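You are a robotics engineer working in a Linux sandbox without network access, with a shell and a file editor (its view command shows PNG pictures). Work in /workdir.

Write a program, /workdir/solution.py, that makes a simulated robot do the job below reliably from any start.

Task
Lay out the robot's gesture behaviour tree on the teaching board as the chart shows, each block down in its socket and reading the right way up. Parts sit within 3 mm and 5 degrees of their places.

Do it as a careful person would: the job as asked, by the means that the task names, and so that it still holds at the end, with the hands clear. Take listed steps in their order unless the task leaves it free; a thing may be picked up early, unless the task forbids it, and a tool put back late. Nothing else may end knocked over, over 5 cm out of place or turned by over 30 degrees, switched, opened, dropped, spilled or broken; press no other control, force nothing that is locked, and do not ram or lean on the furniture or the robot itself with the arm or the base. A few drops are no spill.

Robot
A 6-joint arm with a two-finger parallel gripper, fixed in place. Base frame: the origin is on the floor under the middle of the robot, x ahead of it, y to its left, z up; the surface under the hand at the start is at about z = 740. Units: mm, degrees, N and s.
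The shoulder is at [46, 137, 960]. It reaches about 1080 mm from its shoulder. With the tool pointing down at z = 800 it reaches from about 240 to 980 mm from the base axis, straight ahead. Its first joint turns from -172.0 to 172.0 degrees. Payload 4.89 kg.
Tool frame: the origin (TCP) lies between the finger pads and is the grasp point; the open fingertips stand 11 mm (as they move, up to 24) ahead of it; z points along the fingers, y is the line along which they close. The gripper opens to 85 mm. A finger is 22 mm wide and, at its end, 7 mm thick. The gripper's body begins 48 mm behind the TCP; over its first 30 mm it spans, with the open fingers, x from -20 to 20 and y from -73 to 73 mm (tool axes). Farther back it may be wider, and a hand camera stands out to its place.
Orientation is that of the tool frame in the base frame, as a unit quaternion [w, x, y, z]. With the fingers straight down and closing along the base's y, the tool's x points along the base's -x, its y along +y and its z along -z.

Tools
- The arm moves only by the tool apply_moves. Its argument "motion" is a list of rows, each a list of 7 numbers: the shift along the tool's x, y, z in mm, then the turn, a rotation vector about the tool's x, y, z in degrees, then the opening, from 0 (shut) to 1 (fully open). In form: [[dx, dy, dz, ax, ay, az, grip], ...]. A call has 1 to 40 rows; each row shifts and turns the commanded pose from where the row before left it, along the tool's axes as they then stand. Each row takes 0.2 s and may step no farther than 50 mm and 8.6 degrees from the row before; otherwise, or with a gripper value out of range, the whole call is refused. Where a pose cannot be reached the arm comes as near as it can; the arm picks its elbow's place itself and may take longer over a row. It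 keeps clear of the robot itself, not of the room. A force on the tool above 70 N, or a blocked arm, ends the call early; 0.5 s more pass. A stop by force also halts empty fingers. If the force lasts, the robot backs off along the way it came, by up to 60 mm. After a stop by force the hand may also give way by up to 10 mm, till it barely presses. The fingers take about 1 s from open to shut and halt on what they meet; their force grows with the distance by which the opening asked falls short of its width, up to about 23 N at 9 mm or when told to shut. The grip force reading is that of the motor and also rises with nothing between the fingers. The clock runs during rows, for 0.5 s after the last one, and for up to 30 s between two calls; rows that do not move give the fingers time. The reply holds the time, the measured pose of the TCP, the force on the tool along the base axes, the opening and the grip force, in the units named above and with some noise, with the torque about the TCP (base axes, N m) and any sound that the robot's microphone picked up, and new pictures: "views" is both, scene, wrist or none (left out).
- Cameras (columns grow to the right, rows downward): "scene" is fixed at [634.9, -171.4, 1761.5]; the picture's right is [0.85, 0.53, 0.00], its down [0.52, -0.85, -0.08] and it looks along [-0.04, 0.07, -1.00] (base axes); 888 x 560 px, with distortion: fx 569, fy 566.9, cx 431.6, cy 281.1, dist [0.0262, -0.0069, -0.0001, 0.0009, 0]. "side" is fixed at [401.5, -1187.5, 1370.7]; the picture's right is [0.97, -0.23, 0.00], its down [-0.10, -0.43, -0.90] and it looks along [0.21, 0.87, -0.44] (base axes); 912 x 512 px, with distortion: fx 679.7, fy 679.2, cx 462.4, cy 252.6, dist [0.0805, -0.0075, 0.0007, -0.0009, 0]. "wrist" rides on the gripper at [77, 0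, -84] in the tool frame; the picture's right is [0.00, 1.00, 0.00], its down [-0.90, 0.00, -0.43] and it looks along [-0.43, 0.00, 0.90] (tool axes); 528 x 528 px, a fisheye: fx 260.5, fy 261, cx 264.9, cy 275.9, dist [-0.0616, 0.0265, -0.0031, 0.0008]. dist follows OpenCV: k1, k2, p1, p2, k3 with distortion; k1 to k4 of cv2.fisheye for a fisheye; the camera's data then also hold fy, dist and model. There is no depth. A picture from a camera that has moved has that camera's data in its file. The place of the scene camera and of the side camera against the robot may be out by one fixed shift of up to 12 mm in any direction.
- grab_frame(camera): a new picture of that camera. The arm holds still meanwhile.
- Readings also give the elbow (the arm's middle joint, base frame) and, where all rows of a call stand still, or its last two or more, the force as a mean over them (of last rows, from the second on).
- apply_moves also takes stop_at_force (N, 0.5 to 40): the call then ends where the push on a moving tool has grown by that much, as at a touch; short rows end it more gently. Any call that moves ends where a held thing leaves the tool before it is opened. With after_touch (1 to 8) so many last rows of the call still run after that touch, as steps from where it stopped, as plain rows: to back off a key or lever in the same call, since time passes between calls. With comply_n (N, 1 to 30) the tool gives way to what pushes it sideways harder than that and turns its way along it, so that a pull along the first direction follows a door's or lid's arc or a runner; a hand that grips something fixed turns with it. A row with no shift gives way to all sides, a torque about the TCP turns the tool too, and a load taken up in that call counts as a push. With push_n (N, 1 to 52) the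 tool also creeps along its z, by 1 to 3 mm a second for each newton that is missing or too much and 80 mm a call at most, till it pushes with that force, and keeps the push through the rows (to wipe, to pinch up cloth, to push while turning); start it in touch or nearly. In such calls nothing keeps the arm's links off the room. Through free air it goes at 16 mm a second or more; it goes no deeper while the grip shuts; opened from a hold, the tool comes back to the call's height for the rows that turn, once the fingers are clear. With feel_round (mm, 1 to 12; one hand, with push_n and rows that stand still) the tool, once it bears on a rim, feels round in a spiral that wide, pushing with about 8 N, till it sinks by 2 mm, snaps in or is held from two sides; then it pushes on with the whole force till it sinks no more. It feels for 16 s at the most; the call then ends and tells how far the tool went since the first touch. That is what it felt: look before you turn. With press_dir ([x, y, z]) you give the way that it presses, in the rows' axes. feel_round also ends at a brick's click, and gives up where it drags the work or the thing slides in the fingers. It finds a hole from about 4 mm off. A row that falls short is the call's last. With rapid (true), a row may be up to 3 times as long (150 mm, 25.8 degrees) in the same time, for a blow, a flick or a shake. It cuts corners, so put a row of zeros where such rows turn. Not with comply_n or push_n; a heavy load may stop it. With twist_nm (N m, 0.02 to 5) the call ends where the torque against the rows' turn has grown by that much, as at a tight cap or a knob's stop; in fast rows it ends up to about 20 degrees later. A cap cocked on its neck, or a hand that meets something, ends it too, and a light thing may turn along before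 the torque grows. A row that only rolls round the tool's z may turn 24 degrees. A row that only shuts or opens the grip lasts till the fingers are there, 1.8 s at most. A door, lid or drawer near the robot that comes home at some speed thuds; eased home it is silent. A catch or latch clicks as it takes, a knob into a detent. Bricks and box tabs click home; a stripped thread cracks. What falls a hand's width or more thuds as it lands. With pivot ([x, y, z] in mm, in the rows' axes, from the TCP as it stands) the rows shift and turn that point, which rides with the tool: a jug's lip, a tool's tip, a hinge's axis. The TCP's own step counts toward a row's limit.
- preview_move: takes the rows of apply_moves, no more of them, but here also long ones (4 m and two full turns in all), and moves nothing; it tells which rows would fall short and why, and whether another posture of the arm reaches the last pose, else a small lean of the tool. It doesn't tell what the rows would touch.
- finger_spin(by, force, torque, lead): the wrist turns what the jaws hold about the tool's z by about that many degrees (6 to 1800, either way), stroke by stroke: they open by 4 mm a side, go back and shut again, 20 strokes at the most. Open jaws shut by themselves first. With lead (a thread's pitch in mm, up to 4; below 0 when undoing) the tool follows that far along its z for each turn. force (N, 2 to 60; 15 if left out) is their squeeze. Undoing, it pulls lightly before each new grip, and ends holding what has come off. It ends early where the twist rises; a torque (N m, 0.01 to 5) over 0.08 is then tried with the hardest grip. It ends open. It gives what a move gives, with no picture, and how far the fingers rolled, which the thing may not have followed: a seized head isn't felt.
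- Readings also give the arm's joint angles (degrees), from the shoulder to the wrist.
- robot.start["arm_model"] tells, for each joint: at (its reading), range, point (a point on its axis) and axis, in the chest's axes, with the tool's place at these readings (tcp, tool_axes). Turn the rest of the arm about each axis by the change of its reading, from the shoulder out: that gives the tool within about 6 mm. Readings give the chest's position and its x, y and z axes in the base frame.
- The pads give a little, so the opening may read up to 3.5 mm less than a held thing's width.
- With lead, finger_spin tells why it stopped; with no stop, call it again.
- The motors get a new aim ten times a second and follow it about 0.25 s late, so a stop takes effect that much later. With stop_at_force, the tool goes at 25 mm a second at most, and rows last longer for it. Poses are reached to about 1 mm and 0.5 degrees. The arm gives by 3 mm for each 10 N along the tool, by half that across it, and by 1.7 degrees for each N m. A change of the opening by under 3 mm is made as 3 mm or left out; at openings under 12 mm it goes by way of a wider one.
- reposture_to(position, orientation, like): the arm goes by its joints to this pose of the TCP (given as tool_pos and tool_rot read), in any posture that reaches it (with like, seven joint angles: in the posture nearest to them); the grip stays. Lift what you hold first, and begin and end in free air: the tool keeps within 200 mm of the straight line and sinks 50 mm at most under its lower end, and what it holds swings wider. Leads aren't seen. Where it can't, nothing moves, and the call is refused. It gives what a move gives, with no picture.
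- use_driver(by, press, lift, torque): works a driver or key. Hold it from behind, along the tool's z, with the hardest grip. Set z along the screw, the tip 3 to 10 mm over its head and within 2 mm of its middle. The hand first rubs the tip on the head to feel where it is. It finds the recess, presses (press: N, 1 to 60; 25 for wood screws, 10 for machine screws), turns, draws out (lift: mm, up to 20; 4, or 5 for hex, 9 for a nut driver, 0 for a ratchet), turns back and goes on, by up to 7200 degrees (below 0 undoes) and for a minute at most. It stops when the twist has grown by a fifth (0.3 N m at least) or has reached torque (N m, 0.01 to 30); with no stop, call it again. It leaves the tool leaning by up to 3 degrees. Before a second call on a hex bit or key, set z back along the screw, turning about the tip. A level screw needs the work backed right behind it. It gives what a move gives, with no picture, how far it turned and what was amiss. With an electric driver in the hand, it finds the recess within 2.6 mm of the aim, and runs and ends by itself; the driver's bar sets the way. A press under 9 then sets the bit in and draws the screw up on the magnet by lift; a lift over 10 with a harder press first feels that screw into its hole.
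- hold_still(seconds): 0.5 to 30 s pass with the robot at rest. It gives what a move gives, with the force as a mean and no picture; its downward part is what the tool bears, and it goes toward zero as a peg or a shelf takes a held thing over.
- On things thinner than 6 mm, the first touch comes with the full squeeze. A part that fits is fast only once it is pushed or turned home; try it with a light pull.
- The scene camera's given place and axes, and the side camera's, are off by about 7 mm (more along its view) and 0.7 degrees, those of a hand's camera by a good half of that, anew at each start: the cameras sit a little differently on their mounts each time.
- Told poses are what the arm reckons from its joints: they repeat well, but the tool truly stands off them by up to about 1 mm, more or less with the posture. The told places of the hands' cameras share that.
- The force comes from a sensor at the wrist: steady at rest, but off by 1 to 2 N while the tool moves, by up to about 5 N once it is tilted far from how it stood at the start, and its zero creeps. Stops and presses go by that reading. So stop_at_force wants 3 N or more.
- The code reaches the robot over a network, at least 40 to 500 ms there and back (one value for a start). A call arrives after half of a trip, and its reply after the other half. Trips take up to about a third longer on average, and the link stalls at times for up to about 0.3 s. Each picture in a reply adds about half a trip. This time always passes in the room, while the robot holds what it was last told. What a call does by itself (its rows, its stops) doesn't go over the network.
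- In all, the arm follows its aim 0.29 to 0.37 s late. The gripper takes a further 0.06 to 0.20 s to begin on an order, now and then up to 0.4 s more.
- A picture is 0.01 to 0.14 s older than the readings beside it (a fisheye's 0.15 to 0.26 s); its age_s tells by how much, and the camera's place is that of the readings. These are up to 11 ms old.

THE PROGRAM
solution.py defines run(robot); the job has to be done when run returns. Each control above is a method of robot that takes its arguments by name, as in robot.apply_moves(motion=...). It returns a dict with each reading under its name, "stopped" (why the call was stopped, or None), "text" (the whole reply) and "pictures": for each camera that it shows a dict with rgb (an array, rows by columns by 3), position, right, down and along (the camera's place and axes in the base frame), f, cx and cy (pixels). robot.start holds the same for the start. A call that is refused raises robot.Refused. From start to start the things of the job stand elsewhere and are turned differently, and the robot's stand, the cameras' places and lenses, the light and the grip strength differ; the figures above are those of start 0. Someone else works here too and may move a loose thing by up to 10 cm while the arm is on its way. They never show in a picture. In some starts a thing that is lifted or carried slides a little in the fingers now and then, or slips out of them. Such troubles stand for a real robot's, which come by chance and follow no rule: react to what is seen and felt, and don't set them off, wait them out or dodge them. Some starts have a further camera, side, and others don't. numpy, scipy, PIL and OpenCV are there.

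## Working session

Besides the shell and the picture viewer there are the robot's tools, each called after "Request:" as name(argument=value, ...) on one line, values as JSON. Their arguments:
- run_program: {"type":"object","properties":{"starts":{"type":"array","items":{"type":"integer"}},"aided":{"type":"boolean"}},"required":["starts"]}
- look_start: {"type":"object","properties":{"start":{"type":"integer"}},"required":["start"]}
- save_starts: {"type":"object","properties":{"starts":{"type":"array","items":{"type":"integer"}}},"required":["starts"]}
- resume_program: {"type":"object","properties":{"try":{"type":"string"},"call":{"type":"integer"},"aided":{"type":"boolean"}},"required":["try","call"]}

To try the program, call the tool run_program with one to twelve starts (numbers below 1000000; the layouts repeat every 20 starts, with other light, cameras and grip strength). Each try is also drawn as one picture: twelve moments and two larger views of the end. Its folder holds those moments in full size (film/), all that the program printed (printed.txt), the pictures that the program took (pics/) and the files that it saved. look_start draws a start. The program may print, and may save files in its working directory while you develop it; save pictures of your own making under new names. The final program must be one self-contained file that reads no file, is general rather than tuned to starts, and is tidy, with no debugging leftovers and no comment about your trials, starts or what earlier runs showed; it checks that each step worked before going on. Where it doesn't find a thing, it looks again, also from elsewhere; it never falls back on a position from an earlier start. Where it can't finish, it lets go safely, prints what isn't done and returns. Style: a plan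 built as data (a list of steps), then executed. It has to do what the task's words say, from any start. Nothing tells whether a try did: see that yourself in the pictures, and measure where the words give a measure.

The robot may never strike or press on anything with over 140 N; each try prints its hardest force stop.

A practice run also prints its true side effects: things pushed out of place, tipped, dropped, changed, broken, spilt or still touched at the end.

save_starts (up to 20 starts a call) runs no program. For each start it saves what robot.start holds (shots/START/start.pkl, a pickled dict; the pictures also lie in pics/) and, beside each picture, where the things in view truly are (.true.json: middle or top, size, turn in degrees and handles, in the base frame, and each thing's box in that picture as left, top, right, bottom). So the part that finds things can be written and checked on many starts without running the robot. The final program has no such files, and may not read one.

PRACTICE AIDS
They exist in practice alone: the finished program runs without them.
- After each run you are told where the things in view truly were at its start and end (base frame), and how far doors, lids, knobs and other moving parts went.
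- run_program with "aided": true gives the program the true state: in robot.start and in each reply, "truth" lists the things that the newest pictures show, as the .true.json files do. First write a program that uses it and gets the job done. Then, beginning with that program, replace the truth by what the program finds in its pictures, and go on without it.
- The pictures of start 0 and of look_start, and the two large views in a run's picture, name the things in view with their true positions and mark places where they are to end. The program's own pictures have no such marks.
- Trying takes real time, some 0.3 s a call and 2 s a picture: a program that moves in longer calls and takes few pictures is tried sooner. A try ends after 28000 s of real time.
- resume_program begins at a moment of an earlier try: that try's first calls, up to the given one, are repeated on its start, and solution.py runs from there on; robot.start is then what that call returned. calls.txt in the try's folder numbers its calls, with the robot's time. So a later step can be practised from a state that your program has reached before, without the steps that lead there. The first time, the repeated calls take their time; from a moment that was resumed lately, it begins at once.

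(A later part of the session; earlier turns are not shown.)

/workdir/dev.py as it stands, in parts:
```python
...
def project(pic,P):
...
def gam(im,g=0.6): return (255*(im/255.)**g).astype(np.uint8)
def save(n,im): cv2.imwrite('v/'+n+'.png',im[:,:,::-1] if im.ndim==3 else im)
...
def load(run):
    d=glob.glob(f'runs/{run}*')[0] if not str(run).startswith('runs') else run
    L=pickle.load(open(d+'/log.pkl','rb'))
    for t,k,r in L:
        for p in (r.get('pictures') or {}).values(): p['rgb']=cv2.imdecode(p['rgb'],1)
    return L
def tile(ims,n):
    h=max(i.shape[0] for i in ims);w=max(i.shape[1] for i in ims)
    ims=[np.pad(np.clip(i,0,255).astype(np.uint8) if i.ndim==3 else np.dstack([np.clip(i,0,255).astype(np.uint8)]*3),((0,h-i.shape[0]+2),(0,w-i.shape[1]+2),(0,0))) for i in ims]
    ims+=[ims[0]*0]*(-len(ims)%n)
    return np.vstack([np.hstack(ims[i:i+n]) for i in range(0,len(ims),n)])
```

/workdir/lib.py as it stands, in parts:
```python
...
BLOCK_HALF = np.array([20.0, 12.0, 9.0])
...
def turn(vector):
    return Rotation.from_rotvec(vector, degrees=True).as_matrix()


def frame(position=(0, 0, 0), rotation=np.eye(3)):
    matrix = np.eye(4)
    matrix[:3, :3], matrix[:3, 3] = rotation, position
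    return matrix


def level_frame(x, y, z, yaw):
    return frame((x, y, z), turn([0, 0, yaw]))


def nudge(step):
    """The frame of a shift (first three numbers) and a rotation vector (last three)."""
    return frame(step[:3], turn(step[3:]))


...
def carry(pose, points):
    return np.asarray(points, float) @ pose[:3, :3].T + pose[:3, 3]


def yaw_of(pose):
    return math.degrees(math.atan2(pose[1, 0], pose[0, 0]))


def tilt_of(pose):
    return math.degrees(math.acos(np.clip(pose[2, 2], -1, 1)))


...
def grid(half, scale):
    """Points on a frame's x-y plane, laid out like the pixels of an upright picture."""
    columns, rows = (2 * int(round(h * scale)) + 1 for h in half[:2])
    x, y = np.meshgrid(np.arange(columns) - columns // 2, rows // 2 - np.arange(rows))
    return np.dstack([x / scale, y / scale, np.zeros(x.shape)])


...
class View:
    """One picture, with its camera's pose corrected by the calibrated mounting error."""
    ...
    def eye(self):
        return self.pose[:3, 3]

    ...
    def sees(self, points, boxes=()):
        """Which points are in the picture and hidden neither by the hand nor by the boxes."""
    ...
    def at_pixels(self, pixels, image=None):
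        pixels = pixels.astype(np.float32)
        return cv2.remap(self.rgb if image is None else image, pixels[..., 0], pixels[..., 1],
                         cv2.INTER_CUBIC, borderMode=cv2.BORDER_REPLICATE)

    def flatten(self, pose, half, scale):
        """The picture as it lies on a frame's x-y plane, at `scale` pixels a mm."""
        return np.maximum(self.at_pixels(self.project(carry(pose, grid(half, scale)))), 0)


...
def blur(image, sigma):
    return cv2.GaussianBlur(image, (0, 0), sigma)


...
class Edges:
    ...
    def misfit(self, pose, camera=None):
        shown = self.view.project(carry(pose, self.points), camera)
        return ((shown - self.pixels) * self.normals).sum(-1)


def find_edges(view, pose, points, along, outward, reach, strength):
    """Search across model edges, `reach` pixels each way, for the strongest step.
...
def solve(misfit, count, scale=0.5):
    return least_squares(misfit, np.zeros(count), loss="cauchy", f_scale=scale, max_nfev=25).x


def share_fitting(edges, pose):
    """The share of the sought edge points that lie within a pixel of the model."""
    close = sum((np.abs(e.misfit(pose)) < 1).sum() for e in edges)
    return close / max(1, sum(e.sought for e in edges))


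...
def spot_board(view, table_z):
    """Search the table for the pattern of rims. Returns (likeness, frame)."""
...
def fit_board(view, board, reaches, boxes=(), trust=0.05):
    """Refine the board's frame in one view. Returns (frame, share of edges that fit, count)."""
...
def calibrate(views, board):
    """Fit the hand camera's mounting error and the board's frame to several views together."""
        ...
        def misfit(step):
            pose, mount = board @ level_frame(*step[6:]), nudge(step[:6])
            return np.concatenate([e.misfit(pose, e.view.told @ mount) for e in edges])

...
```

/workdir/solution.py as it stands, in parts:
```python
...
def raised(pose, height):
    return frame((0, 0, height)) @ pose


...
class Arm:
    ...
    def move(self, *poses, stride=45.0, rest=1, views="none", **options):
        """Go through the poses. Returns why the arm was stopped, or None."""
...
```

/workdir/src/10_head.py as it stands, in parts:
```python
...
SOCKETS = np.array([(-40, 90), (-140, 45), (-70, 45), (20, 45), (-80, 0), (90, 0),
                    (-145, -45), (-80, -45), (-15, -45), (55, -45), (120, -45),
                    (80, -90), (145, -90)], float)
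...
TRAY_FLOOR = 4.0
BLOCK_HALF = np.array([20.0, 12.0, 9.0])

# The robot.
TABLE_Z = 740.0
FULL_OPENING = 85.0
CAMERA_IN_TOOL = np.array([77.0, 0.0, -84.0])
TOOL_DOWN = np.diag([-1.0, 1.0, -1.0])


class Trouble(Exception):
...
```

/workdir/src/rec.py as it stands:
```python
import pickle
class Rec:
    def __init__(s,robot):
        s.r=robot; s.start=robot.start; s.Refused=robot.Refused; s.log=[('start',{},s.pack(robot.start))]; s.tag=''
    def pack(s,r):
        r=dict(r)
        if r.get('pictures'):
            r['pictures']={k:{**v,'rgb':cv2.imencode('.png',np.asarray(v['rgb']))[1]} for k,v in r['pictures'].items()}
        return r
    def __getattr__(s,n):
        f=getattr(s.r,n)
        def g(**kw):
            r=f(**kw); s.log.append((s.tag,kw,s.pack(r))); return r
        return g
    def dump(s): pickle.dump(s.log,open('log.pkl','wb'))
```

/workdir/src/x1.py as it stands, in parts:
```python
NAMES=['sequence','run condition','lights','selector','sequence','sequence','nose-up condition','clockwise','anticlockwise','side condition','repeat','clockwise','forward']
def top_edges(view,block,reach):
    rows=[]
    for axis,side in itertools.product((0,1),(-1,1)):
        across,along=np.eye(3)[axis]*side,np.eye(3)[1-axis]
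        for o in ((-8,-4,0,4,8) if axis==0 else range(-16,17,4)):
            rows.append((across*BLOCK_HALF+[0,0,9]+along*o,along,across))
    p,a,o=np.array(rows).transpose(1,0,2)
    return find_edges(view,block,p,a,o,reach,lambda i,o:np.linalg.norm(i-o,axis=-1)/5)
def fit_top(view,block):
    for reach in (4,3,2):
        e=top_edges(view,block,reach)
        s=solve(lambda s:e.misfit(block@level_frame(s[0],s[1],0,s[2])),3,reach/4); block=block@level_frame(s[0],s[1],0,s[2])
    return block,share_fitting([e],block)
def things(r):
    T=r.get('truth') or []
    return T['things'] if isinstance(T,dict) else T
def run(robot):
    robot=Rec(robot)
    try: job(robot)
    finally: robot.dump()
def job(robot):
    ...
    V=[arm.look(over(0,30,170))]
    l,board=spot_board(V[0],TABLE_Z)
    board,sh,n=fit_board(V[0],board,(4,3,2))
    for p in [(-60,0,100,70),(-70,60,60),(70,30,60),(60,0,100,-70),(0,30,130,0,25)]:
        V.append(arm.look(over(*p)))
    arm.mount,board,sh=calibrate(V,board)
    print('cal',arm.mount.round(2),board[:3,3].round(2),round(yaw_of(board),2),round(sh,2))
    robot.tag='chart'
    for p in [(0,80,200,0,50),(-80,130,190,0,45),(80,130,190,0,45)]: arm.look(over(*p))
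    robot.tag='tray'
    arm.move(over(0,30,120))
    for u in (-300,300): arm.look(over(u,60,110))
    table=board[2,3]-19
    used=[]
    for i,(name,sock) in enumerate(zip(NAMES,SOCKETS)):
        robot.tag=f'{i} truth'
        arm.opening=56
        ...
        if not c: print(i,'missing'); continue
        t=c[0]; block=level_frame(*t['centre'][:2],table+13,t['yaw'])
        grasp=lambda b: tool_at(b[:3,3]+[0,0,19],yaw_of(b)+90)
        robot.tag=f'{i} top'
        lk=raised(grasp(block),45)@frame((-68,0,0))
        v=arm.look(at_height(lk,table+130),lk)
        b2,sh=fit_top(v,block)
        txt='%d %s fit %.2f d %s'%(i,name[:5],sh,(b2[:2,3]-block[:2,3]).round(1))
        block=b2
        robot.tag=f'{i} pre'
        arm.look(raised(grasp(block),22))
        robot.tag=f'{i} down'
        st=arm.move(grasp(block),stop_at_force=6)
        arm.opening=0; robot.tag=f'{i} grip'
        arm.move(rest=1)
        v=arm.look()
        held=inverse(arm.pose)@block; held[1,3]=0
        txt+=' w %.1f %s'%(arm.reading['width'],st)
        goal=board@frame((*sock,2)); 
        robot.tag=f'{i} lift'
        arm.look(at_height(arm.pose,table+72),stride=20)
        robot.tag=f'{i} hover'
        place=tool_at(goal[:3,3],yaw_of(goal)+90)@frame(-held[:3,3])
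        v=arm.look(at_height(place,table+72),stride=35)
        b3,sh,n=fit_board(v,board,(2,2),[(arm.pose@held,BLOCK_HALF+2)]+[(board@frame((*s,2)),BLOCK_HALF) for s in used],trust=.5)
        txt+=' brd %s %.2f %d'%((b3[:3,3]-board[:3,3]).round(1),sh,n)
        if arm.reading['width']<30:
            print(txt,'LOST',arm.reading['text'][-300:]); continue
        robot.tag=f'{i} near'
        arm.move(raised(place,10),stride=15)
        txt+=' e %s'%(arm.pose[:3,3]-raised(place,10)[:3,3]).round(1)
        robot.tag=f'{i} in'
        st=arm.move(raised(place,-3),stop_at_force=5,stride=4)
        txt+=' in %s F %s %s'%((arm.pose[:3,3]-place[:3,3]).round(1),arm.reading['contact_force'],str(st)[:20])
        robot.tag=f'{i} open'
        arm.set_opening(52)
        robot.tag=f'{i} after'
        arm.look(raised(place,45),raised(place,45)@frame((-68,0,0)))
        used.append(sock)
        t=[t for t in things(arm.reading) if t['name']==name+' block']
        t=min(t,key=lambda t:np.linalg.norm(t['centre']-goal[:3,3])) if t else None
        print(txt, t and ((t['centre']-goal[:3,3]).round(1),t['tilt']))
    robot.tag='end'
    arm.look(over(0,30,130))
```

View /workdir/v/a.png

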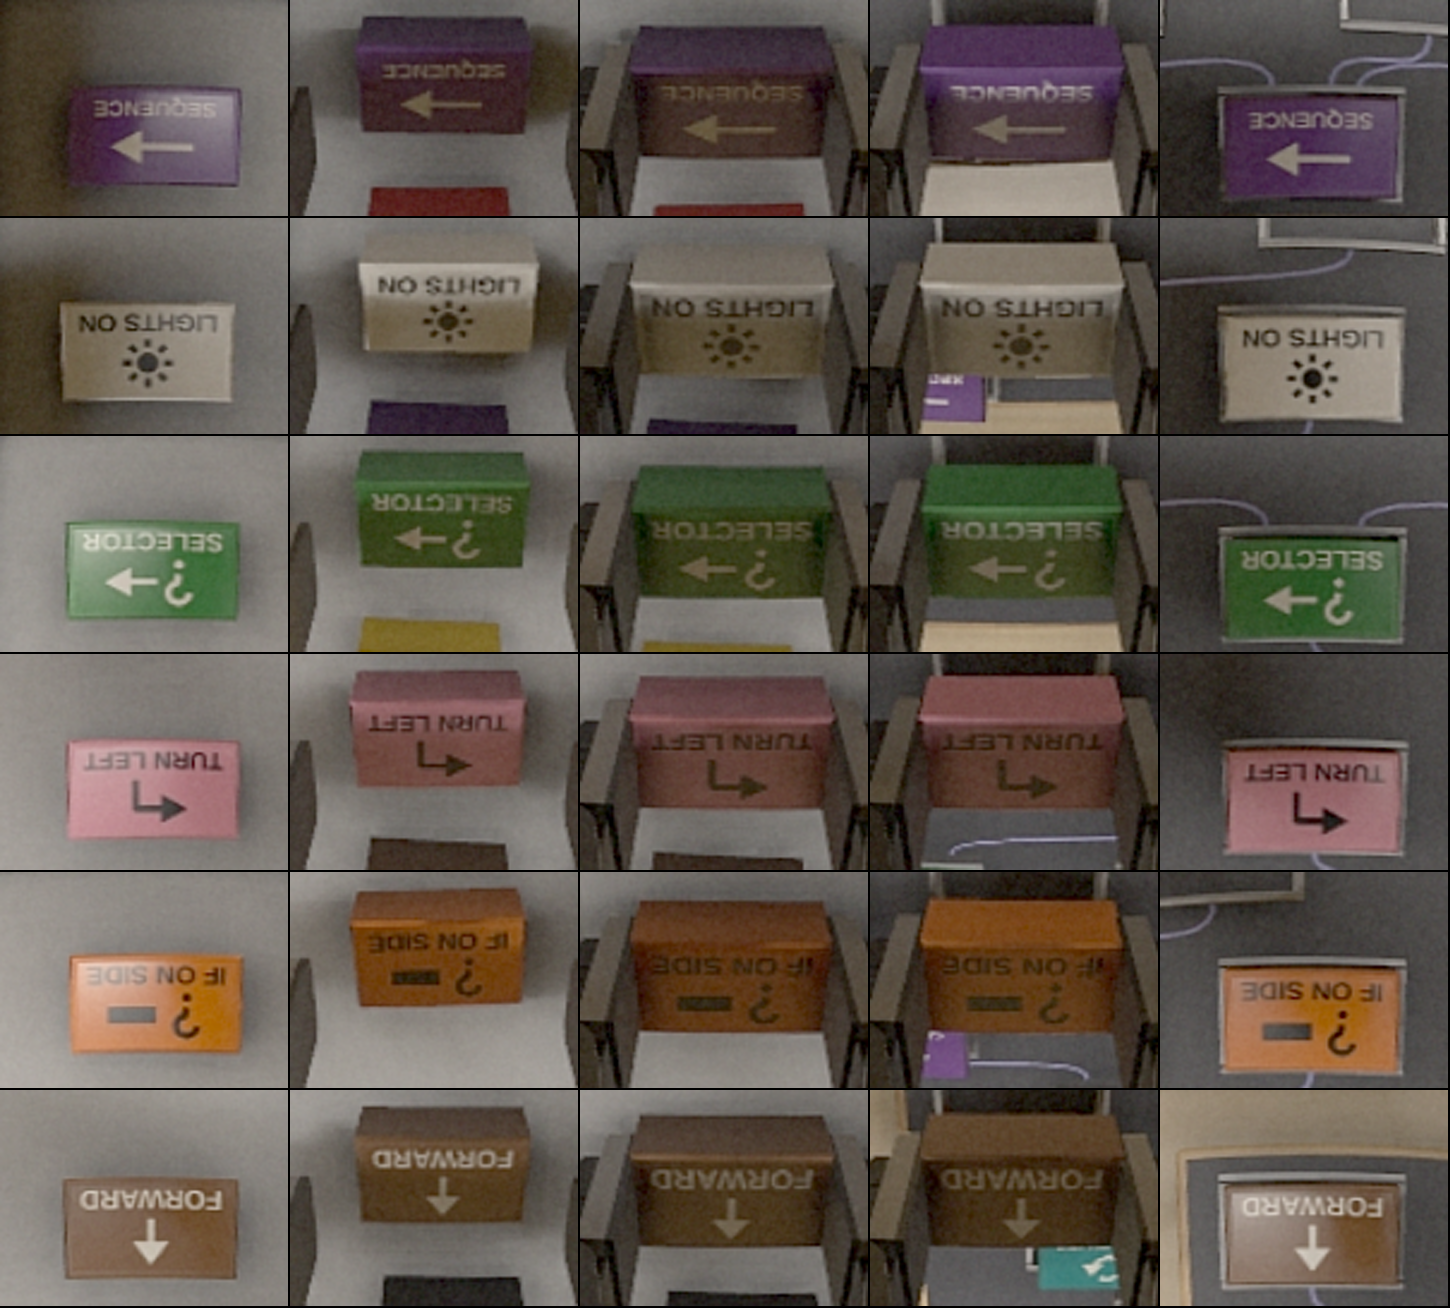

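```bash
cd /workdir; cat src/[1236]0*.py src/rec.py src/x1.py > lib.py; cat > t3.py <<'EOF'
from lib import *
from dev import load,tile,save,gam
L=load('003')
V=[View(r) for t,k,r in L if t=='cal' and r.get('pictures')]
l,board=spot_board(V[0],740); board=fit_board(V[0],board,(4,3,2))[0]
mount,board,sh=calibrate(V,board); print(mount,board[:3,3])
D={t:r for t,k,r in L if r.get('pictures')}
ims=[]
for i in range(13):
    r=D[f'{i} top']; v=View(r,mount=mount)
    t=min([t for t in things(r) if t['name']==NAMES[i]+' block'],key=lambda t:np.linalg.norm(t['centre'][:2]-v.eye[:2]))
    b=level_frame(*t['centre'][:2],board[2,3]-6,t['yaw'])
    b,sh=fit_top(v,b); e=top_edges(v,b,2); m=e.misfit(b)
    o=[]
    for ax,s in itertools.product((0,1),(-1,1)):
        k=e.points[:,ax]==s*BLOCK_HALF[ax]; o.append(f'{np.median(m[k]):.2f}({k.sum()})')
    print(i,o,sh)
    ims.append(gam(v.flatten(b@frame((0,0,9)),(23,15),6).clip(0,255)))
    cv2.rectangle(ims[-1],(18,18),(258,162),(0,255,0),1)
# chart
C=[View(r,mount=mount) for t,k,r in L if t=='chart' and r.get('pictures')]
ch=frame((917,-80,873),turn([0,0,-87])@turn([62,0,0]))@frame((0,0,20))
for v in C[:1]: save('b',gam(v.flatten(ch,(240,180),2).clip(0,255),.8))
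save('a',tile(ims,5))
EOF
python3 t3.py
```

```text
[-0.88  2.53 -6.94 -0.63 -0.2  -0.39] [ 665.19 -100.06  758.06]
0 ['0.22(3)', '0.00(5)', '0.14(5)', '0.57(8)'] 0.5
1 ['0.06(5)', '-0.00(5)', '-0.11(9)', '-0.03(9)'] 0.8571428571428571
2 ['0.39(5)', '0.49(5)', '1.31(9)', '0.13(9)'] 0.7142857142857143
3 ['0.12(5)', '0.90(5)', '0.51(9)', '0.27(9)'] 0.75
4 ['0.07(5)', '0.08(4)', '0.02(9)', '0.14(8)'] 0.8214285714285714
5 ['-0.01(5)', '0.11(4)', '-0.14(9)', '-0.21(9)'] 0.8571428571428571
6 ['0.32(5)', '0.91(5)', '0.06(9)', '0.16(9)'] 0.9642857142857143
7 ['0.12(5)', '1.81(5)', '-0.03(9)', '-0.04(9)'] 0.8928571428571429
8 ['1.53(2)', '0.14(5)', '0.18(9)', '1.48(6)'] 0.5
9 ['0.90(5)', '0.23(5)', '0.60(6)', '0.29(9)'] 0.7142857142857143
10 ['0.20(5)', '0.07(5)', '-0.03(9)', '0.04(9)'] 0.6785714285714286
11 ['0.06(5)', '0.23(5)', '-0.12(9)', '-0.23(9)'] 0.8928571428571429
12 ['-0.03(5)', '-0.13(5)', '-0.07(9)', '-0.07(9)'] 1.0
```

View /workdir/v/a.png

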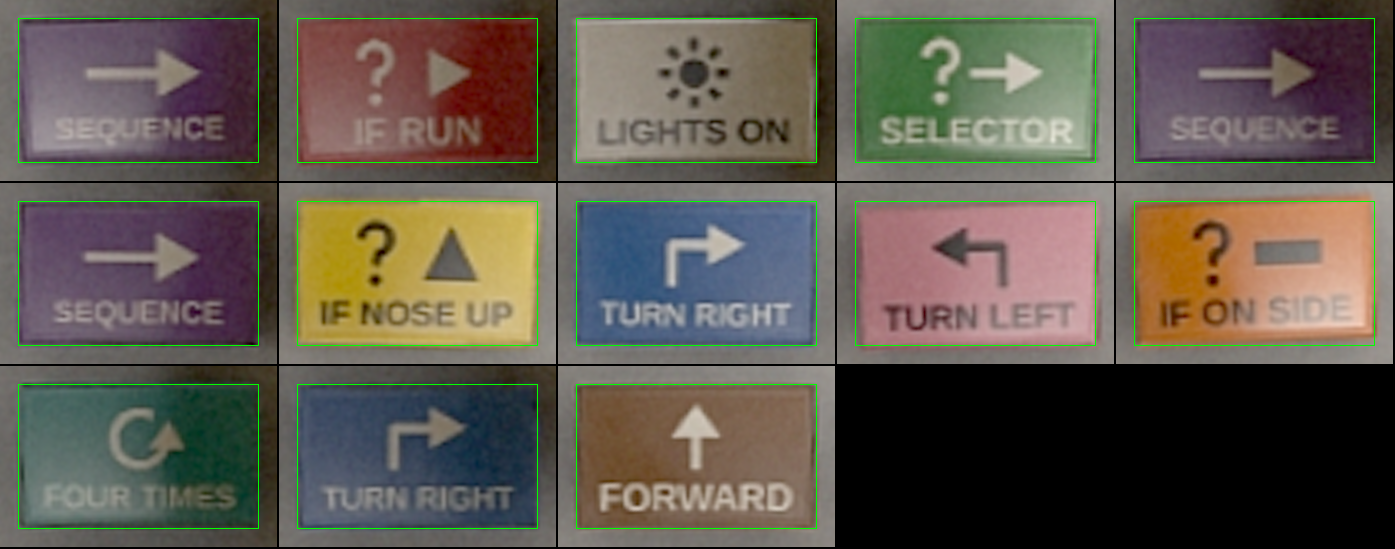

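View /workdir/v/b.png

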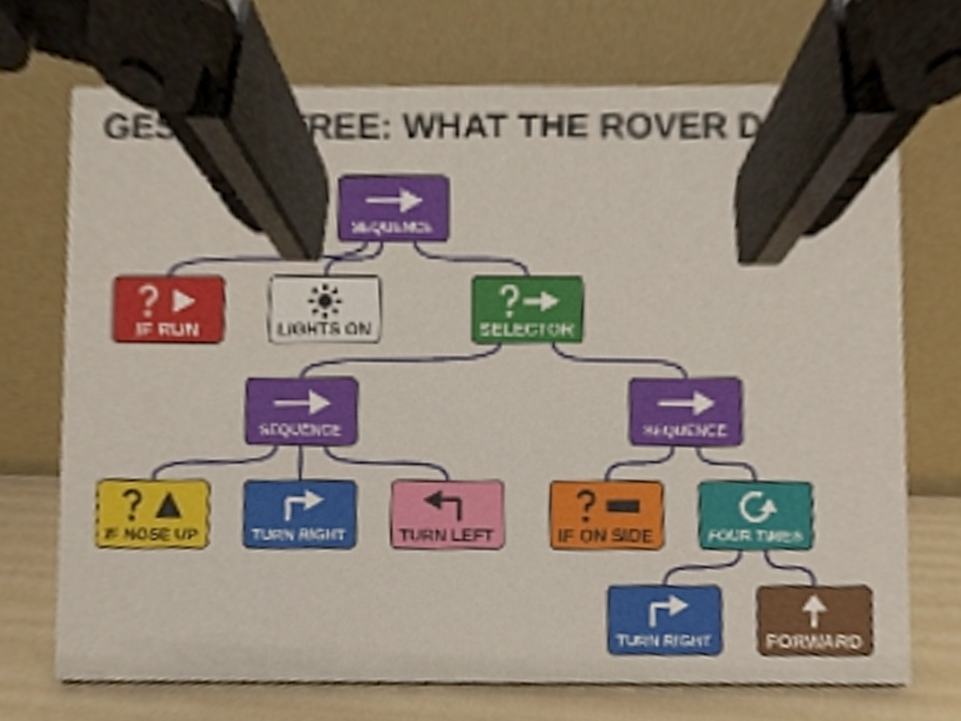

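```bash
cd /workdir; python3 - <<'EOF'
import re
s=open('src/10_head.py').read()
s=s.replace('''BLOCK_HALF = np.array([20.0, 12.0, 9.0])
''','''BLOCK_HALF = np.array([20.0, 12.0, 9.0])
LABEL_HALF = np.array([18.0, 10.5])

# The chart shows the sockets' layout enlarged, with a card like a label at each socket.
CHART_ZOOM = 1.14
CARD_ZOOM = 1.4
CHART_LEAN = 62.0
SHEET = ((-210.0, -130.0), (210.0, 170.0))
''')
open('src/10_head.py','w').write(s)
EOF
cat > src/40_chart.py <<'EOF'
# ---------------------------------------------------------------- the chart

def spot_chart(view, board):
    """Search behind the board for the pattern of cards. Returns (likeness, frame)."""
    scale, half = 0.25, np.array([380, 220])
    cards = CHART_ZOOM * SOCKETS
    spots = grid((200, 124), scale)[:, :, None, :2]
    on_card = (np.abs(spots - cards) < CARD_ZOOM * BLOCK_HALF[:2]).all(-1).any(-1)
    pattern = blur(1 - on_card.astype(np.float32), 0.7)
    paleness = blur(np.log(view.rgb.min(-1) + 20), 2)
    best = (-1.0, None)
    for yaw, distance in itertools.product(np.arange(-30, 31, 3.0), range(160, 381, 10)):
        plane = board @ frame((0, distance, 96), turn([0, 0, yaw]) @ turn([CHART_LEAN, 0, 0]))
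        flat = view.at_pixels(view.project(carry(plane, grid(half, scale))), paleness)
        match = cv2.matchTemplate(flat, pattern, cv2.TM_CCOEFF_NORMED)
        _, likeness, _, corner = cv2.minMaxLoc(match)
        if likeness > best[0]:
            x, y = (corner - (np.array(match.shape[::-1]) - 1) / 2) * [1, -1] / scale
            best = (likeness, plane @ frame((x, y, 0)))
    return best


def card_edges(view, chart, reach):
    rows = []
    for socket, axis, side in itertools.product(SOCKETS, (0, 1), (-1, 1)):
        across, along = np.eye(3)[axis] * side, np.eye(3)[1 - axis]
        middle = CHART_ZOOM * np.append(socket, 0) + CARD_ZOOM * BLOCK_HALF * across
        for offset in (-10, -3, 3, 10) if axis == 0 else (-22, -15, 15, 22):
            rows.append((middle + along * offset, along, across))
    points, along, outward = np.array(rows).transpose(1, 0, 2)
    seen = view.sees(carry(chart, points + 4 * outward))
    return find_edges(view, chart, points[seen], along[seen], outward[seen], reach,
                      lambda inside, outside: (outside - inside).max(-1) / 8)


def fit_chart(views, chart, reaches):
    """Refine the chart's frame. Returns (frame, share of edges that fit)."""
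    for reach in reaches:
        edges = [card_edges(view, chart, reach) for view in views]
        step = solve(lambda s: np.concatenate([0.01 * s] + [e.misfit(chart @ nudge(s)) for e in edges]),
                     6, scale=max(0.5, reach / 4))
        chart = chart @ nudge(step)
    return chart, share_fitting(edges, chart)


EOF
cat src/[12346]0*.py src/rec.py src/x1.py > lib.py; cat > t4.py <<'EOF'
from lib import *
import lib,time
from dev import load,tile,save,gam
L=load('003')
V=[View(r) for t,k,r in L if t=='cal' and r.get('pictures')]
l,board=spot_board(V[0],740); board=fit_board(V[0],board,(4,3,2))[0]
mount,board,sh=calibrate(V,board); print(mount,board[:3,3])
C=[View(r,mount=mount) for t,k,r in L if t=='chart' and r.get('pictures')]
for v in C:
    t=time.time();l,ch=spot_chart(v,board); print(l,ch[:3,3],yaw_of(ch),time.time()-t)
    ch,sh=fit_chart([v],ch,(7,5,3,2)); print('  ',ch[:3,3],yaw_of(ch),tilt_of(ch),sh)
ch,sh=fit_chart(C,ch,(5,3,2)); print('  ',ch[:3,3],yaw_of(ch),tilt_of(ch),sh)
E=[card_edges(v,ch,3) for v in C]
def res(s):
    o=[]
    for e in E:
        c=SOCKETS[np.linalg.norm(e.points[:,None,:2]-CHART_ZOOM*SOCKETS,axis=-1).argmin(1)]
        p=e.points.copy(); p[:,:2]+=c*s[6:8]+(e.points[:,:2]-CHART_ZOOM*c)/CARD_ZOOM*s[8:10]
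        o.append(((e.view.project(carry(ch@nudge(s[:6]),p))-e.pixels)*e.normals).sum(-1))
    return np.concatenate(o)
s=solve(res,10);print(s[:6],(s[6:8]+CHART_ZOOM).round(4).tolist(),(s[8:]+CARD_ZOOM).round(4).tolist(),np.median(abs(res(s))))
ch=ch@nudge(s[:6]); print(ch[:3,3],yaw_of(ch),tilt_of(ch))
save('b',gam(C[0].flatten(ch,(240,200),1).clip(0,255),.8))
EOF
python3 t4.py
```

```text
[-0.88  2.53 -6.94 -0.63 -0.2  -0.39] [ 665.19 -100.06  758.06]
0.6501079201698303 [886.21 -82.16 857.59] -87.56294425755995 0.8317275047302246
   [887.3 -82.  859.7] -87.83523552387992 61.056877415251755 0.7889447236180904
0.5644484162330627 [888.09 -82.08 861.12] -87.56294425755995 0.8349354267120361
   [887.43 -82.61 859.43] -87.21338681468858 60.34346045770602 0.7411167512690355
0.7214437127113342 [888.09 -82.08 861.12] -87.56294425755995 0.8465752601623535
   [887.91 -81.67 859.4 ] -87.44932371653505 59.26505434827724 0.7888888888888889
   [887.66 -82.08 859.45] -87.58214921397646 60.366724114222556 0.7638888888888888
[ 0.05  0.19  0.88 -0.28  0.19  0.16] [1.1293, 1.1451] [1.4272, 1.4545] 0.1777162969154063
[886.99 -82.15 860.05] -87.33966978960075 60.08231552529107
```

View /workdir/v/b.png

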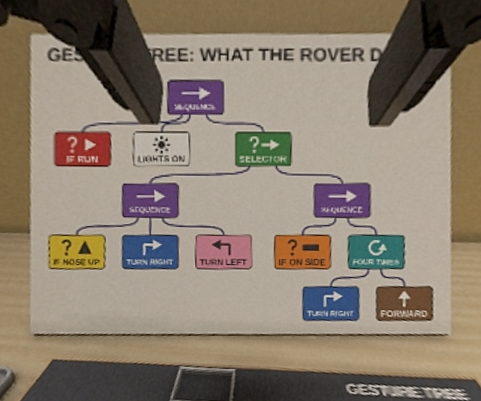

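```bash
cd /workdir; python3 - <<'EOF'
s=open('src/x1.py').read()
s=s.replace("goal=board@frame((*sock,2)); ","goal=board@frame((*sock,4)); ")
s=s.replace("[(0,80,200,0,50),(-80,130,190,0,45),(80,130,190,0,45)]","[(0,90,200,0,54),(-70,130,200,0,54),(70,130,200,0,54)]")
s=s.replace("board@frame((*s,2))","board@frame((*s,4))")
s=s.replace("        print(txt, t and","        LOG.append((txt,t and ((t['centre']-goal[:3,3]).round(1),t['tilt'])))\n        if not t or np.linalg.norm(t['centre']-goal[:3,3])>2.5: print(txt, t and")
s=s.replace("NAMES=","LOG=[]\nNAMES=")
s=s.replace("finally: robot.dump()","finally: robot.dump(); open('txt.txt','w').write('\\n'.join(map(str,LOG)))")
s=s.replace("print(txt,'LOST',arm.reading['text'][-300:]); continue","print(txt,'LOST'); robot.tag=f'{i} lost'; arm.opening=85; arm.move(raised(arm.pose,80),views='both'); continue")
s=s.replace("        robot.tag=f'{i} near'\n","        robot.tag=f'{i} near'\n")
s=s.replace("        block=b2\n","        block=b2 if sh>.8 else block\n")
open('src/x1.py','w').write(s)
s=open('src/10_head.py').read()
s=s.replace("CHART_ZOOM = 1.14\nCARD_ZOOM = 1.4\nCHART_LEAN = 62.0\nSHEET = ((-210.0, -130.0), (210.0, 170.0))","CHART_ZOOM = np.array([1.13, 1.145, 1.0])\nCARD_HALF = np.array([28.5, 17.4, 0.0])\nCHART_LEAN = 60.0\nSHEET = ((-210.0, -134.0), (210.0, 166.0))")
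open('src/10_head.py','w').write(s)
s=open('src/40_chart.py').read()
s=s.replace("cards = CHART_ZOOM * SOCKETS","cards = CHART_ZOOM[:2] * SOCKETS").replace("CARD_ZOOM * BLOCK_HALF[:2]","CARD_HALF[:2]").replace("CARD_ZOOM * BLOCK_HALF * across","CARD_HALF * across")
open('src/40_chart.py','w').write(s)
EOF
cat src/[1236]0*.py src/rec.py src/x1.py > solution.py
```

```text
(no output)
```

Request:
run_program(starts=[2,3,4,6,8,9,14,17], aided=true)

```text
start 2: the program ran to its end; ended at 323 s after 169 calls; force stops 0; side effects: none; picture: runs/004_start2/film.png
truly, at the start (base frame, mm): teaching board middle [650.0, -255.0, 749.0], turned -87.0 degrees; sequence block middle [563.0, 0.0, 753.0], turned -89.0 degrees; run condition block middle [618.0, 0.0, 753.0], turned -88.0 degrees; lights block middle [673.0, 0.0, 753.0], turned -87.0 degrees; selector block middle [563.0, -592.0, 753.0], turned -87.0 degrees; sequence block middle [673.0, 72.0, 753.0], turned -95.0 degrees; sequence block middle [728.0, 0.0, 753.0], turned -90.0 degrees; nose-up condition block middle [618.0, -592.0, 753.0], turned -89.0 degrees; clockwise block middle [673.0, -592.0, 753.0], turned -93.0 degrees; anticlockwise block middle [618.0, -520.0, 753.0], turned -89.0 degrees; side condition block middle [563.0, -520.0, 753.0], turned -92.0 degrees; repeat block middle [618.0, 72.0, 753.0], turned -94.0 degrees; clockwise block middle [728.0, 72.0, 753.0], turned -85.0 degrees; forward block middle [673.0, -520.0, 753.0], turned -93.0 degrees
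truly, at the end (base frame, mm): teaching board middle [650.0, -255.0, 749.0], turned -87.0 degrees; sequence block middle [738.0, -211.0, 763.0], turned -87.0 degrees; run condition block middle [688.0, -113.0, 763.0], turned -87.0 degrees; lights block middle [691.0, -183.0, 763.0], turned -87.0 degrees; selector block middle [696.0, -273.0, 763.0], turned -88.0 degrees; sequence block middle [646.0, -176.0, 763.0], turned -87.0 degrees; sequence block middle [654.0, -345.0, 763.0], turned -87.0 degrees; nose-up condition block middle [599.0, -112.0, 763.0], turned -87.0 degrees; clockwise block middle [602.0, -178.0, 763.0], turned -87.0 degrees; anticlockwise block middle [604.0, -242.0, 763.0], turned -87.0 degrees; side condition block middle [607.0, -312.0, 763.0], turned -87.0 degrees; repeat block middle [611.0, -378.0, 763.0], turned -87.0 degrees; clockwise block middle [563.0, -339.0, 763.0], turned -88.0 degrees; forward block middle [567.0, -404.0, 763.0], turned -87.0 degrees; tree chart middle [910.0, -262.0, 873.0], turned -93.0 degrees; stop block middle [728.0, -520.0, 753.0], turned -94.0 degrees
cal [-0.69  2.82 -6.24  0.25  0.14 -0.13] [ 650.25 -255.23  758.35] -87.34 0.96

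start 3: the program ran to its end; ended at 340 s after 169 calls; force stops 0; side effects: none; picture: runs/004_start3/film.png
truly, at the start (base frame, mm): teaching board middle [652.0, -198.0, 749.0], turned -87.0 degrees; sequence block middle [563.0, 50.0, 753.0], turned -89.0 degrees; run condition block middle [618.0, 50.0, 753.0], turned -88.0 degrees; lights block middle [673.0, 50.0, 753.0], turned -87.0 degrees; selector block middle [563.0, -542.0, 753.0], turned -87.0 degrees; sequence block middle [673.0, 122.0, 753.0], turned -95.0 degrees; sequence block middle [728.0, 50.0, 753.0], turned -90.0 degrees; nose-up condition block middle [618.0, -542.0, 753.0], turned -89.0 degrees; clockwise block middle [673.0, -542.0, 753.0], turned -93.0 degrees; anticlockwise block middle [618.0, -470.0, 753.0], turned -89.0 degrees; side condition block middle [563.0, -470.0, 753.0], turned -92.0 degrees; repeat block middle [618.0, 122.0, 753.0], turned -94.0 degrees; clockwise block middle [728.0, 122.0, 753.0], turned -85.0 degrees; forward block middle [673.0, -470.0, 753.0], turned -93.0 degrees; red jack plug middle [532.0, -631.0, 746.0], turned -90.0 degrees; green jack plug middle [532.0, -659.0, 746.0], turned -90.0 degrees
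truly, at the end (base frame, mm): teaching board middle [652.0, -198.0, 749.0], turned -87.0 degrees; sequence block middle [741.0, -154.0, 763.0], turned -87.0 degrees; run condition block middle [691.0, -56.0, 763.0], turned -87.0 degrees; lights block middle [694.0, -126.0, 763.0], turned -88.0 degrees; selector block middle [699.0, -216.0, 763.0], turned -87.0 degrees; sequence block middle [649.0, -118.0, 763.0], turned -87.0 degrees; sequence block middle [656.0, -288.0, 763.0], turned -88.0 degrees; nose-up condition block middle [601.0, -55.0, 763.0], turned -87.0 degrees; clockwise block middle [604.0, -120.0, 763.0], turned -87.0 degrees; anticlockwise block middle [607.0, -185.0, 763.0], turned -87.0 degrees; side condition block middle [610.0, -254.0, 763.0], turned -87.0 degrees; repeat block middle [613.0, -320.0, 763.0], turned -87.0 degrees; clockwise block middle [566.0, -282.0, 763.0], turned -87.0 degrees; forward block middle [569.0, -347.0, 763.0], turned -87.0 degrees; tree chart middle [918.0, -196.0, 873.0], turned -89.0 degrees; stop block middle [728.0, -470.0, 753.0], turned -94.0 degrees
cal [ 2.7   2.62  1.49 -0.38  0.1  -0.27] [ 652.29 -197.5   759.14] -87.34 0.99

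start 4: the program ran to its end; ended at 340 s after 169 calls; force stops 0; side effects: none; picture: runs/004_start4/film.png
truly, at the start (base frame, mm): teaching board middle [583.0, -150.0, 749.0], turned -91.0 degrees; sequence block middle [513.0, 100.0, 753.0], turned -89.0 degrees; run condition block middle [568.0, 100.0, 753.0], turned -88.0 degrees; lights block middle [623.0, 100.0, 753.0], turned -87.0 degrees; selector block middle [513.0, -490.0, 753.0], turned -87.0 degrees; sequence block middle [623.0, 172.0, 753.0], turned -95.0 degrees; sequence block middle [678.0, 100.0, 753.0], turned -90.0 degrees; nose-up condition block middle [568.0, -490.0, 753.0], turned -89.0 degrees; clockwise block middle [623.0, -490.0, 753.0], turned -94.0 degrees; anticlockwise block middle [569.0, -418.0, 753.0], turned -89.0 degrees; side condition block middle [514.0, -418.0, 753.0], turned -92.0 degrees; repeat block middle [568.0, 172.0, 753.0], turned -94.0 degrees; clockwise block middle [678.0, 172.0, 753.0], turned -86.0 degrees; forward block middle [624.0, -418.0, 753.0], turned -93.0 degrees; white jack plug middle [482.0, 261.0, 746.0], turned -90.0 degrees; yellow jack plug middle [482.0, 291.0, 746.0], turned -90.0 degrees
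truly, at the end (base frame, mm): teaching board middle [583.0, -150.0, 749.0], turned -91.0 degrees; sequence block middle [674.0, -112.0, 763.0], turned -91.0 degrees; run condition block middle [631.0, -11.0, 763.0], turned -91.0 degrees; lights block middle [629.0, -81.0, 763.0], turned -91.0 degrees; selector block middle [628.0, -171.0, 763.0], turned -91.0 degrees; sequence block middle [584.0, -70.0, 763.0], turned -91.0 degrees; sequence block middle [582.0, -240.0, 763.0], turned -91.0 degrees; nose-up condition block middle [540.0, -4.0, 763.0], turned -91.0 degrees; clockwise block middle [540.0, -69.0, 763.0], turned -91.0 degrees; anticlockwise block middle [538.0, -134.0, 763.0], turned -91.0 degrees; side condition block middle [537.0, -204.0, 763.0], turned -91.0 degrees; repeat block middle [536.0, -269.0, 763.0], turned -91.0 degrees; clockwise block middle [492.0, -228.0, 763.0], turned -91.0 degrees; forward block middle [491.0, -293.0, 763.0], turned -91.0 degrees; tree chart middle [837.0, -147.0, 873.0], turned -91.0 degrees; stop block middle [679.0, -418.0, 753.0], turned -94.0 degrees
cal [ 1.1   0.42 -0.73 -0.21  0.23  0.31] [ 582.89 -150.56  759.03] -91.02 0.99

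start 6: the program ran to its end; ended at 351 s after 169 calls; force stops 0; side effects: none; picture: runs/004_start6/film.png
truly, at the start (base frame, mm): teaching board middle [615.0, -64.0, 749.0], turned -94.0 degrees; sequence block middle [563.0, 200.0, 753.0], turned -89.0 degrees; run condition block middle [618.0, 200.0, 753.0], turned -88.0 degrees; lights block middle [673.0, 200.0, 753.0], turned -87.0 degrees; selector block middle [563.0, -392.0, 753.0], turned -87.0 degrees; sequence block middle [673.0, 272.0, 753.0], turned -95.0 degrees; sequence block middle [728.0, 200.0, 753.0], turned -90.0 degrees; nose-up condition block middle [618.0, -392.0, 753.0], turned -89.0 degrees; clockwise block middle [673.0, -392.0, 753.0], turned -94.0 degrees; anticlockwise block middle [618.0, -320.0, 753.0], turned -89.0 degrees; side condition block middle [563.0, -320.0, 753.0], turned -92.0 degrees; repeat block middle [618.0, 272.0, 753.0], turned -94.0 degrees; clockwise block middle [728.0, 272.0, 753.0], turned -86.0 degrees; forward block middle [673.0, -320.0, 753.0], turned -93.0 degrees; node tray middle [645.0, 236.0, 746.0], turned -90.0 degrees; tree chart middle [900.0, -91.0, 873.0], turned -85.0 degrees
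truly, at the end (base frame, mm): teaching board middle [615.0, -64.0, 749.0], turned -94.0 degrees; sequence block middle [707.0, -30.0, 763.0], turned -94.0 degrees; run condition block middle [669.0, 73.0, 763.0], turned -94.0 degrees; lights block middle [664.0, 3.0, 763.0], turned -94.0 degrees; selector block middle [659.0, -87.0, 763.0], turned -94.0 degrees; sequence block middle [620.0, 16.0, 763.0], turned -94.0 degrees; sequence block middle [608.0, -154.0, 763.0], turned -94.0 degrees; nose-up condition block middle [580.0, 84.0, 763.0], turned -94.0 degrees; clockwise block middle [576.0, 20.0, 763.0], turned -94.0 degrees; anticlockwise block middle [571.0, -46.0, 763.0], turned -95.0 degrees; side condition block middle [566.0, -116.0, 763.0], turned -94.0 degrees; repeat block middle [561.0, -180.0, 763.0], turned -94.0 degrees; clockwise block middle [519.0, -138.0, 763.0], turned -94.0 degrees; forward block middle [515.0, -202.0, 763.0], turned -94.0 degrees; tree chart middle [900.0, -91.0, 873.0], turned -85.0 degrees; stop block middle [728.0, -320.0, 753.0], turned -94.0 degrees
cal [ 1.9  -0.53 -2.63 -0.61 -0.19 -0.11] [614.72 -63.09 758.16] -93.96 0.99

start 8: the program ran to its end; ended at 417 s after 169 calls; force stops 0; side effects: none; picture: runs/004_start8/film.png
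truly, at the start (base frame, mm): teaching board middle [615.0, -219.0, 749.0], turned -85.0 degrees; sequence block middle [565.0, 47.0, 753.0], turned -87.0 degrees; run condition block middle [620.0, 50.0, 753.0], turned -86.0 degrees; lights block middle [675.0, 52.0, 753.0], turned -85.0 degrees; selector block middle [563.0, -542.0, 753.0], turned -87.0 degrees; sequence block middle [672.0, 124.0, 753.0], turned -93.0 degrees; sequence block middle [730.0, 54.0, 753.0], turned -87.0 degrees; nose-up condition block middle [618.0, -542.0, 753.0], turned -89.0 degrees; clockwise block middle [673.0, -542.0, 753.0], turned -93.0 degrees; anticlockwise block middle [618.0, -470.0, 753.0], turned -89.0 degrees; side condition block middle [563.0, -470.0, 753.0], turned -92.0 degrees; repeat block middle [617.0, 121.0, 753.0], turned -91.0 degrees; clockwise block middle [727.0, 126.0, 753.0], turned -83.0 degrees; forward block middle [673.0, -470.0, 753.0], turned -93.0 degrees; node tray middle [645.0, 87.0, 746.0], turned -88.0 degrees; white jack plug middle [532.0, 211.0, 746.0], turned -90.0 degrees
truly, at the end (base frame, mm): teaching board middle [615.0, -219.0, 749.0], turned -85.0 degrees; sequence block middle [702.0, -172.0, 763.0], turned -85.0 degrees; run condition block middle [649.0, -76.0, 763.0], turned -85.0 degrees; lights block middle [654.0, -146.0, 763.0], turned -86.0 degrees; selector block middle [661.0, -235.0, 763.0], turned -85.0 degrees; sequence block middle [609.0, -139.0, 763.0], turned -85.0 degrees; sequence block middle [622.0, -309.0, 763.0], turned -85.0 degrees; nose-up condition block middle [559.0, -78.0, 763.0], turned -85.0 degrees; clockwise block middle [563.0, -143.0, 763.0], turned -86.0 degrees; anticlockwise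 block middle [569.0, -208.0, 763.0], turned -85.0 degrees; side condition block middle [574.0, -277.0, 763.0], turned -85.0 degrees; repeat block middle [580.0, -342.0, 763.0], turned -85.0 degrees; clockwise block middle [531.0, -306.0, 763.0], turned -85.0 degrees; forward block middle [536.0, -371.0, 763.0], turned -86.0 degrees; tree chart middle [893.0, -211.0, 873.0], turned -91.0 degrees; stop block middle [728.0, -470.0, 753.0], turned -94.0 degrees
cal [-1.88  0.34  4.01 -0.47  0.28 -0.31] [ 614.82 -218.64  758.17] -85.45 0.99

start 9: the program ran to its end; ended at 327 s after 166 calls; force stops 0; side effects: none; picture: runs/004_start9/film.png
truly, at the start (base frame, mm): teaching board middle [657.0, -158.0, 749.0], turned -95.0 degrees; sequence block middle [613.0, 100.0, 753.0], turned -89.0 degrees; run condition block middle [668.0, 100.0, 753.0], turned -88.0 degrees; lights block middle [723.0, 100.0, 753.0], turned -87.0 degrees; selector block middle [624.0, -491.0, 753.0], turned -85.0 degrees; sequence block middle [723.0, 172.0, 753.0], turned -95.0 degrees; sequence block middle [778.0, 100.0, 753.0], turned -90.0 degrees; nose-up condition block middle [679.0, -490.0, 753.0], turned -87.0 degrees; clockwise block middle [734.0, -488.0, 753.0], turned -92.0 degrees; anticlockwise block middle [677.0, -418.0, 753.0], turned -87.0 degrees; side condition block middle [622.0, -419.0, 753.0], turned -90.0 degrees; repeat block middle [668.0, 172.0, 753.0], turned -94.0 degrees; clockwise block middle [778.0, 172.0, 753.0], turned -85.0 degrees; forward block middle [732.0, -416.0, 753.0], turned -92.0 degrees; node tray middle [695.0, 136.0, 746.0], turned -90.0 degrees
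truly, at the end (base frame, mm): teaching board middle [657.0, -158.0, 749.0], turned -95.0 degrees; sequence block middle [751.0, -127.0, 763.0], turned -95.0 degrees; run condition block middle [715.0, -23.0, 763.0], turned -96.0 degrees; lights block middle [709.0, -93.0, 763.0], turned -95.0 degrees; selector block middle [700.0, -182.0, 763.0], turned -95.0 degrees; sequence block middle [665.0, -79.0, 763.0], turned -95.0 degrees; sequence block middle [648.0, -248.0, 763.0], turned -95.0 degrees; nose-up condition block middle [627.0, -10.0, 763.0], turned -95.0 degrees; clockwise block middle [620.0, -75.0, 763.0], turned -95.0 degrees; anticlockwise block middle [614.0, -139.0, 763.0], turned -96.0 degrees; side condition block middle [607.0, -208.0, 763.0], turned -95.0 degrees; repeat block middle [601.0, -273.0, 763.0], turned -95.0 degrees; clockwise block middle [560.0, -230.0, 763.0], turned -95.0 degrees; forward block middle [554.0, -294.0, 763.0], turned -95.0 degrees; tree chart middle [970.0, -122.0, 873.0], turned -92.0 degrees; stop block middle [787.0, -415.0, 753.0], turned -93.0 degrees
cal [ 0.7  -0.98  0.2   0.07 -0.16  0.05] [ 657.43 -157.64  758.02] -95.42 0.99
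9 side  fit 0.61 d [0.4 0.1] w 40.0 None brd [-0.1  0.2 -0. ] 1.00 48 LOST

start 14: the program ran to its end; ended at 323 s after 166 calls; force stops 0; side effects: none; picture: runs/004_start14/film.png
truly, at the start (base frame, mm): teaching board middle [595.0, -167.0, 749.0], turned -87.0 degrees; sequence block middle [551.0, 102.0, 753.0], turned -91.0 degrees; run condition block middle [606.0, 101.0, 753.0], turned -90.0 degrees; lights block middle [661.0, 99.0, 753.0], turned -88.0 degrees; selector block middle [563.0, -492.0, 753.0], turned -87.0 degrees; sequence block middle [663.0, 171.0, 753.0], turned -97.0 degrees; sequence block middle [716.0, 98.0, 753.0], turned -91.0 degrees; nose-up condition block middle [618.0, -492.0, 753.0], turned -89.0 degrees; clockwise block middle [673.0, -492.0, 753.0], turned -93.0 degrees; anticlockwise block middle [618.0, -420.0, 753.0], turned -89.0 degrees; side condition block middle [563.0, -420.0, 753.0], turned -92.0 degrees; repeat block middle [608.0, 173.0, 753.0], turned -95.0 degrees; clockwise block middle [718.0, 170.0, 753.0], turned -87.0 degrees; forward block middle [673.0, -420.0, 753.0], turned -93.0 degrees
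truly, at the end (base frame, mm): teaching board middle [595.0, -167.0, 749.0], turned -87.0 degrees; sequence block middle [683.0, -123.0, 763.0], turned -87.0 degrees; run condition block middle [634.0, -25.0, 763.0], turned -87.0 degrees; lights block middle [637.0, -95.0, 763.0], turned -87.0 degrees; selector block middle [641.0, -185.0, 763.0], turned -87.0 degrees; sequence block middle [591.0, -87.0, 763.0], turned -87.0 degrees; sequence block middle [600.0, -257.0, 763.0], turned -87.0 degrees; nose-up condition block middle [544.0, -24.0, 763.0], turned -87.0 degrees; clockwise block middle [546.0, -89.0, 763.0], turned -87.0 degrees; anticlockwise block middle [550.0, -154.0, 763.0], turned -87.0 degrees; side condition block middle [553.0, -224.0, 763.0], turned -87.0 degrees; repeat block middle [551.0, 145.0, 753.0], turned -93.0 degrees; clockwise block middle [509.0, -251.0, 763.0], turned -87.0 degrees; forward block middle [512.0, -316.0, 763.0], turned -87.0 degrees; tree chart middle [900.0, -163.0, 873.0], turned -87.0 degrees; stop block middle [728.0, -420.0, 753.0], turned -94.0 degrees
cal [-1.56  2.27  2.7  -0.45  0.04 -0.09] [ 594.95 -166.67  758.16] -87.3 1.0
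10 repea fit 0.71 d [-0.3  0.2] w 0.0 None brd [-0.  -0.2  0.5] 0.95 37 LOST

start 17: the program ran to its end; ended at 329 s after 169 calls; force stops 0; side effects: none; picture: runs/004_start17/film.png
truly, at the start (base frame, mm): teaching board middle [544.0, -121.0, 749.0], turned -93.0 degrees; sequence block middle [513.0, 150.0, 753.0], turned -89.0 degrees; run condition block middle [568.0, 150.0, 753.0], turned -88.0 degrees; lights block middle [623.0, 150.0, 753.0], turned -87.0 degrees; selector block middle [513.0, -442.0, 753.0], turned -87.0 degrees; sequence block middle [623.0, 222.0, 753.0], turned -95.0 degrees; sequence block middle [678.0, 150.0, 753.0], turned -90.0 degrees; nose-up condition block middle [568.0, -442.0, 753.0], turned -89.0 degrees; clockwise block middle [623.0, -442.0, 753.0], turned -94.0 degrees; anticlockwise block middle [568.0, -370.0, 753.0], turned -89.0 degrees; side condition block middle [513.0, -370.0, 753.0], turned -92.0 degrees; repeat block middle [568.0, 222.0, 753.0], turned -94.0 degrees; clockwise block middle [678.0, 222.0, 753.0], turned -86.0 degrees; forward block middle [623.0, -370.0, 753.0], turned -93.0 degrees; node tray middle [595.0, 186.0, 746.0], turned -90.0 degrees; white jack plug middle [482.0, 311.0, 746.0], turned -90.0 degrees
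truly, at the end (base frame, mm): teaching board middle [544.0, -121.0, 749.0], turned -93.0 degrees; sequence block middle [635.0, -85.0, 763.0], turned -93.0 degrees; run condition block middle [595.0, 16.0, 763.0], turned -93.0 degrees; lights block middle [592.0, -53.0, 763.0], turned -93.0 degrees; selector block middle [588.0, -143.0, 763.0], turned -93.0 degrees; sequence block middle [547.0, -42.0, 763.0], turned -93.0 degrees; sequence block middle [539.0, -211.0, 763.0], turned -93.0 degrees; nose-up condition block middle [505.0, 26.0, 763.0], turned -93.0 degrees; clockwise block middle [503.0, -39.0, 763.0], turned -93.0 degrees; anticlockwise block middle [500.0, -104.0, 763.0], turned -93.0 degrees; side condition block middle [496.0, -174.0, 763.0], turned -93.0 degrees; repeat block middle [493.0, -239.0, 763.0], turned -93.0 degrees; clockwise block middle [450.0, -197.0, 763.0], turned -93.0 degrees; forward block middle [447.0, -262.0, 763.0], turned -93.0 degrees; tree chart middle [858.0, -130.0, 873.0], turned -86.0 degrees; stop block middle [678.0, -370.0, 753.0], turned -94.0 degrees
cal [-0.28 -0.62  2.09 -0.03  0.48 -0.19] [ 543.81 -121.07  758.5 ] -92.67 1.0
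```

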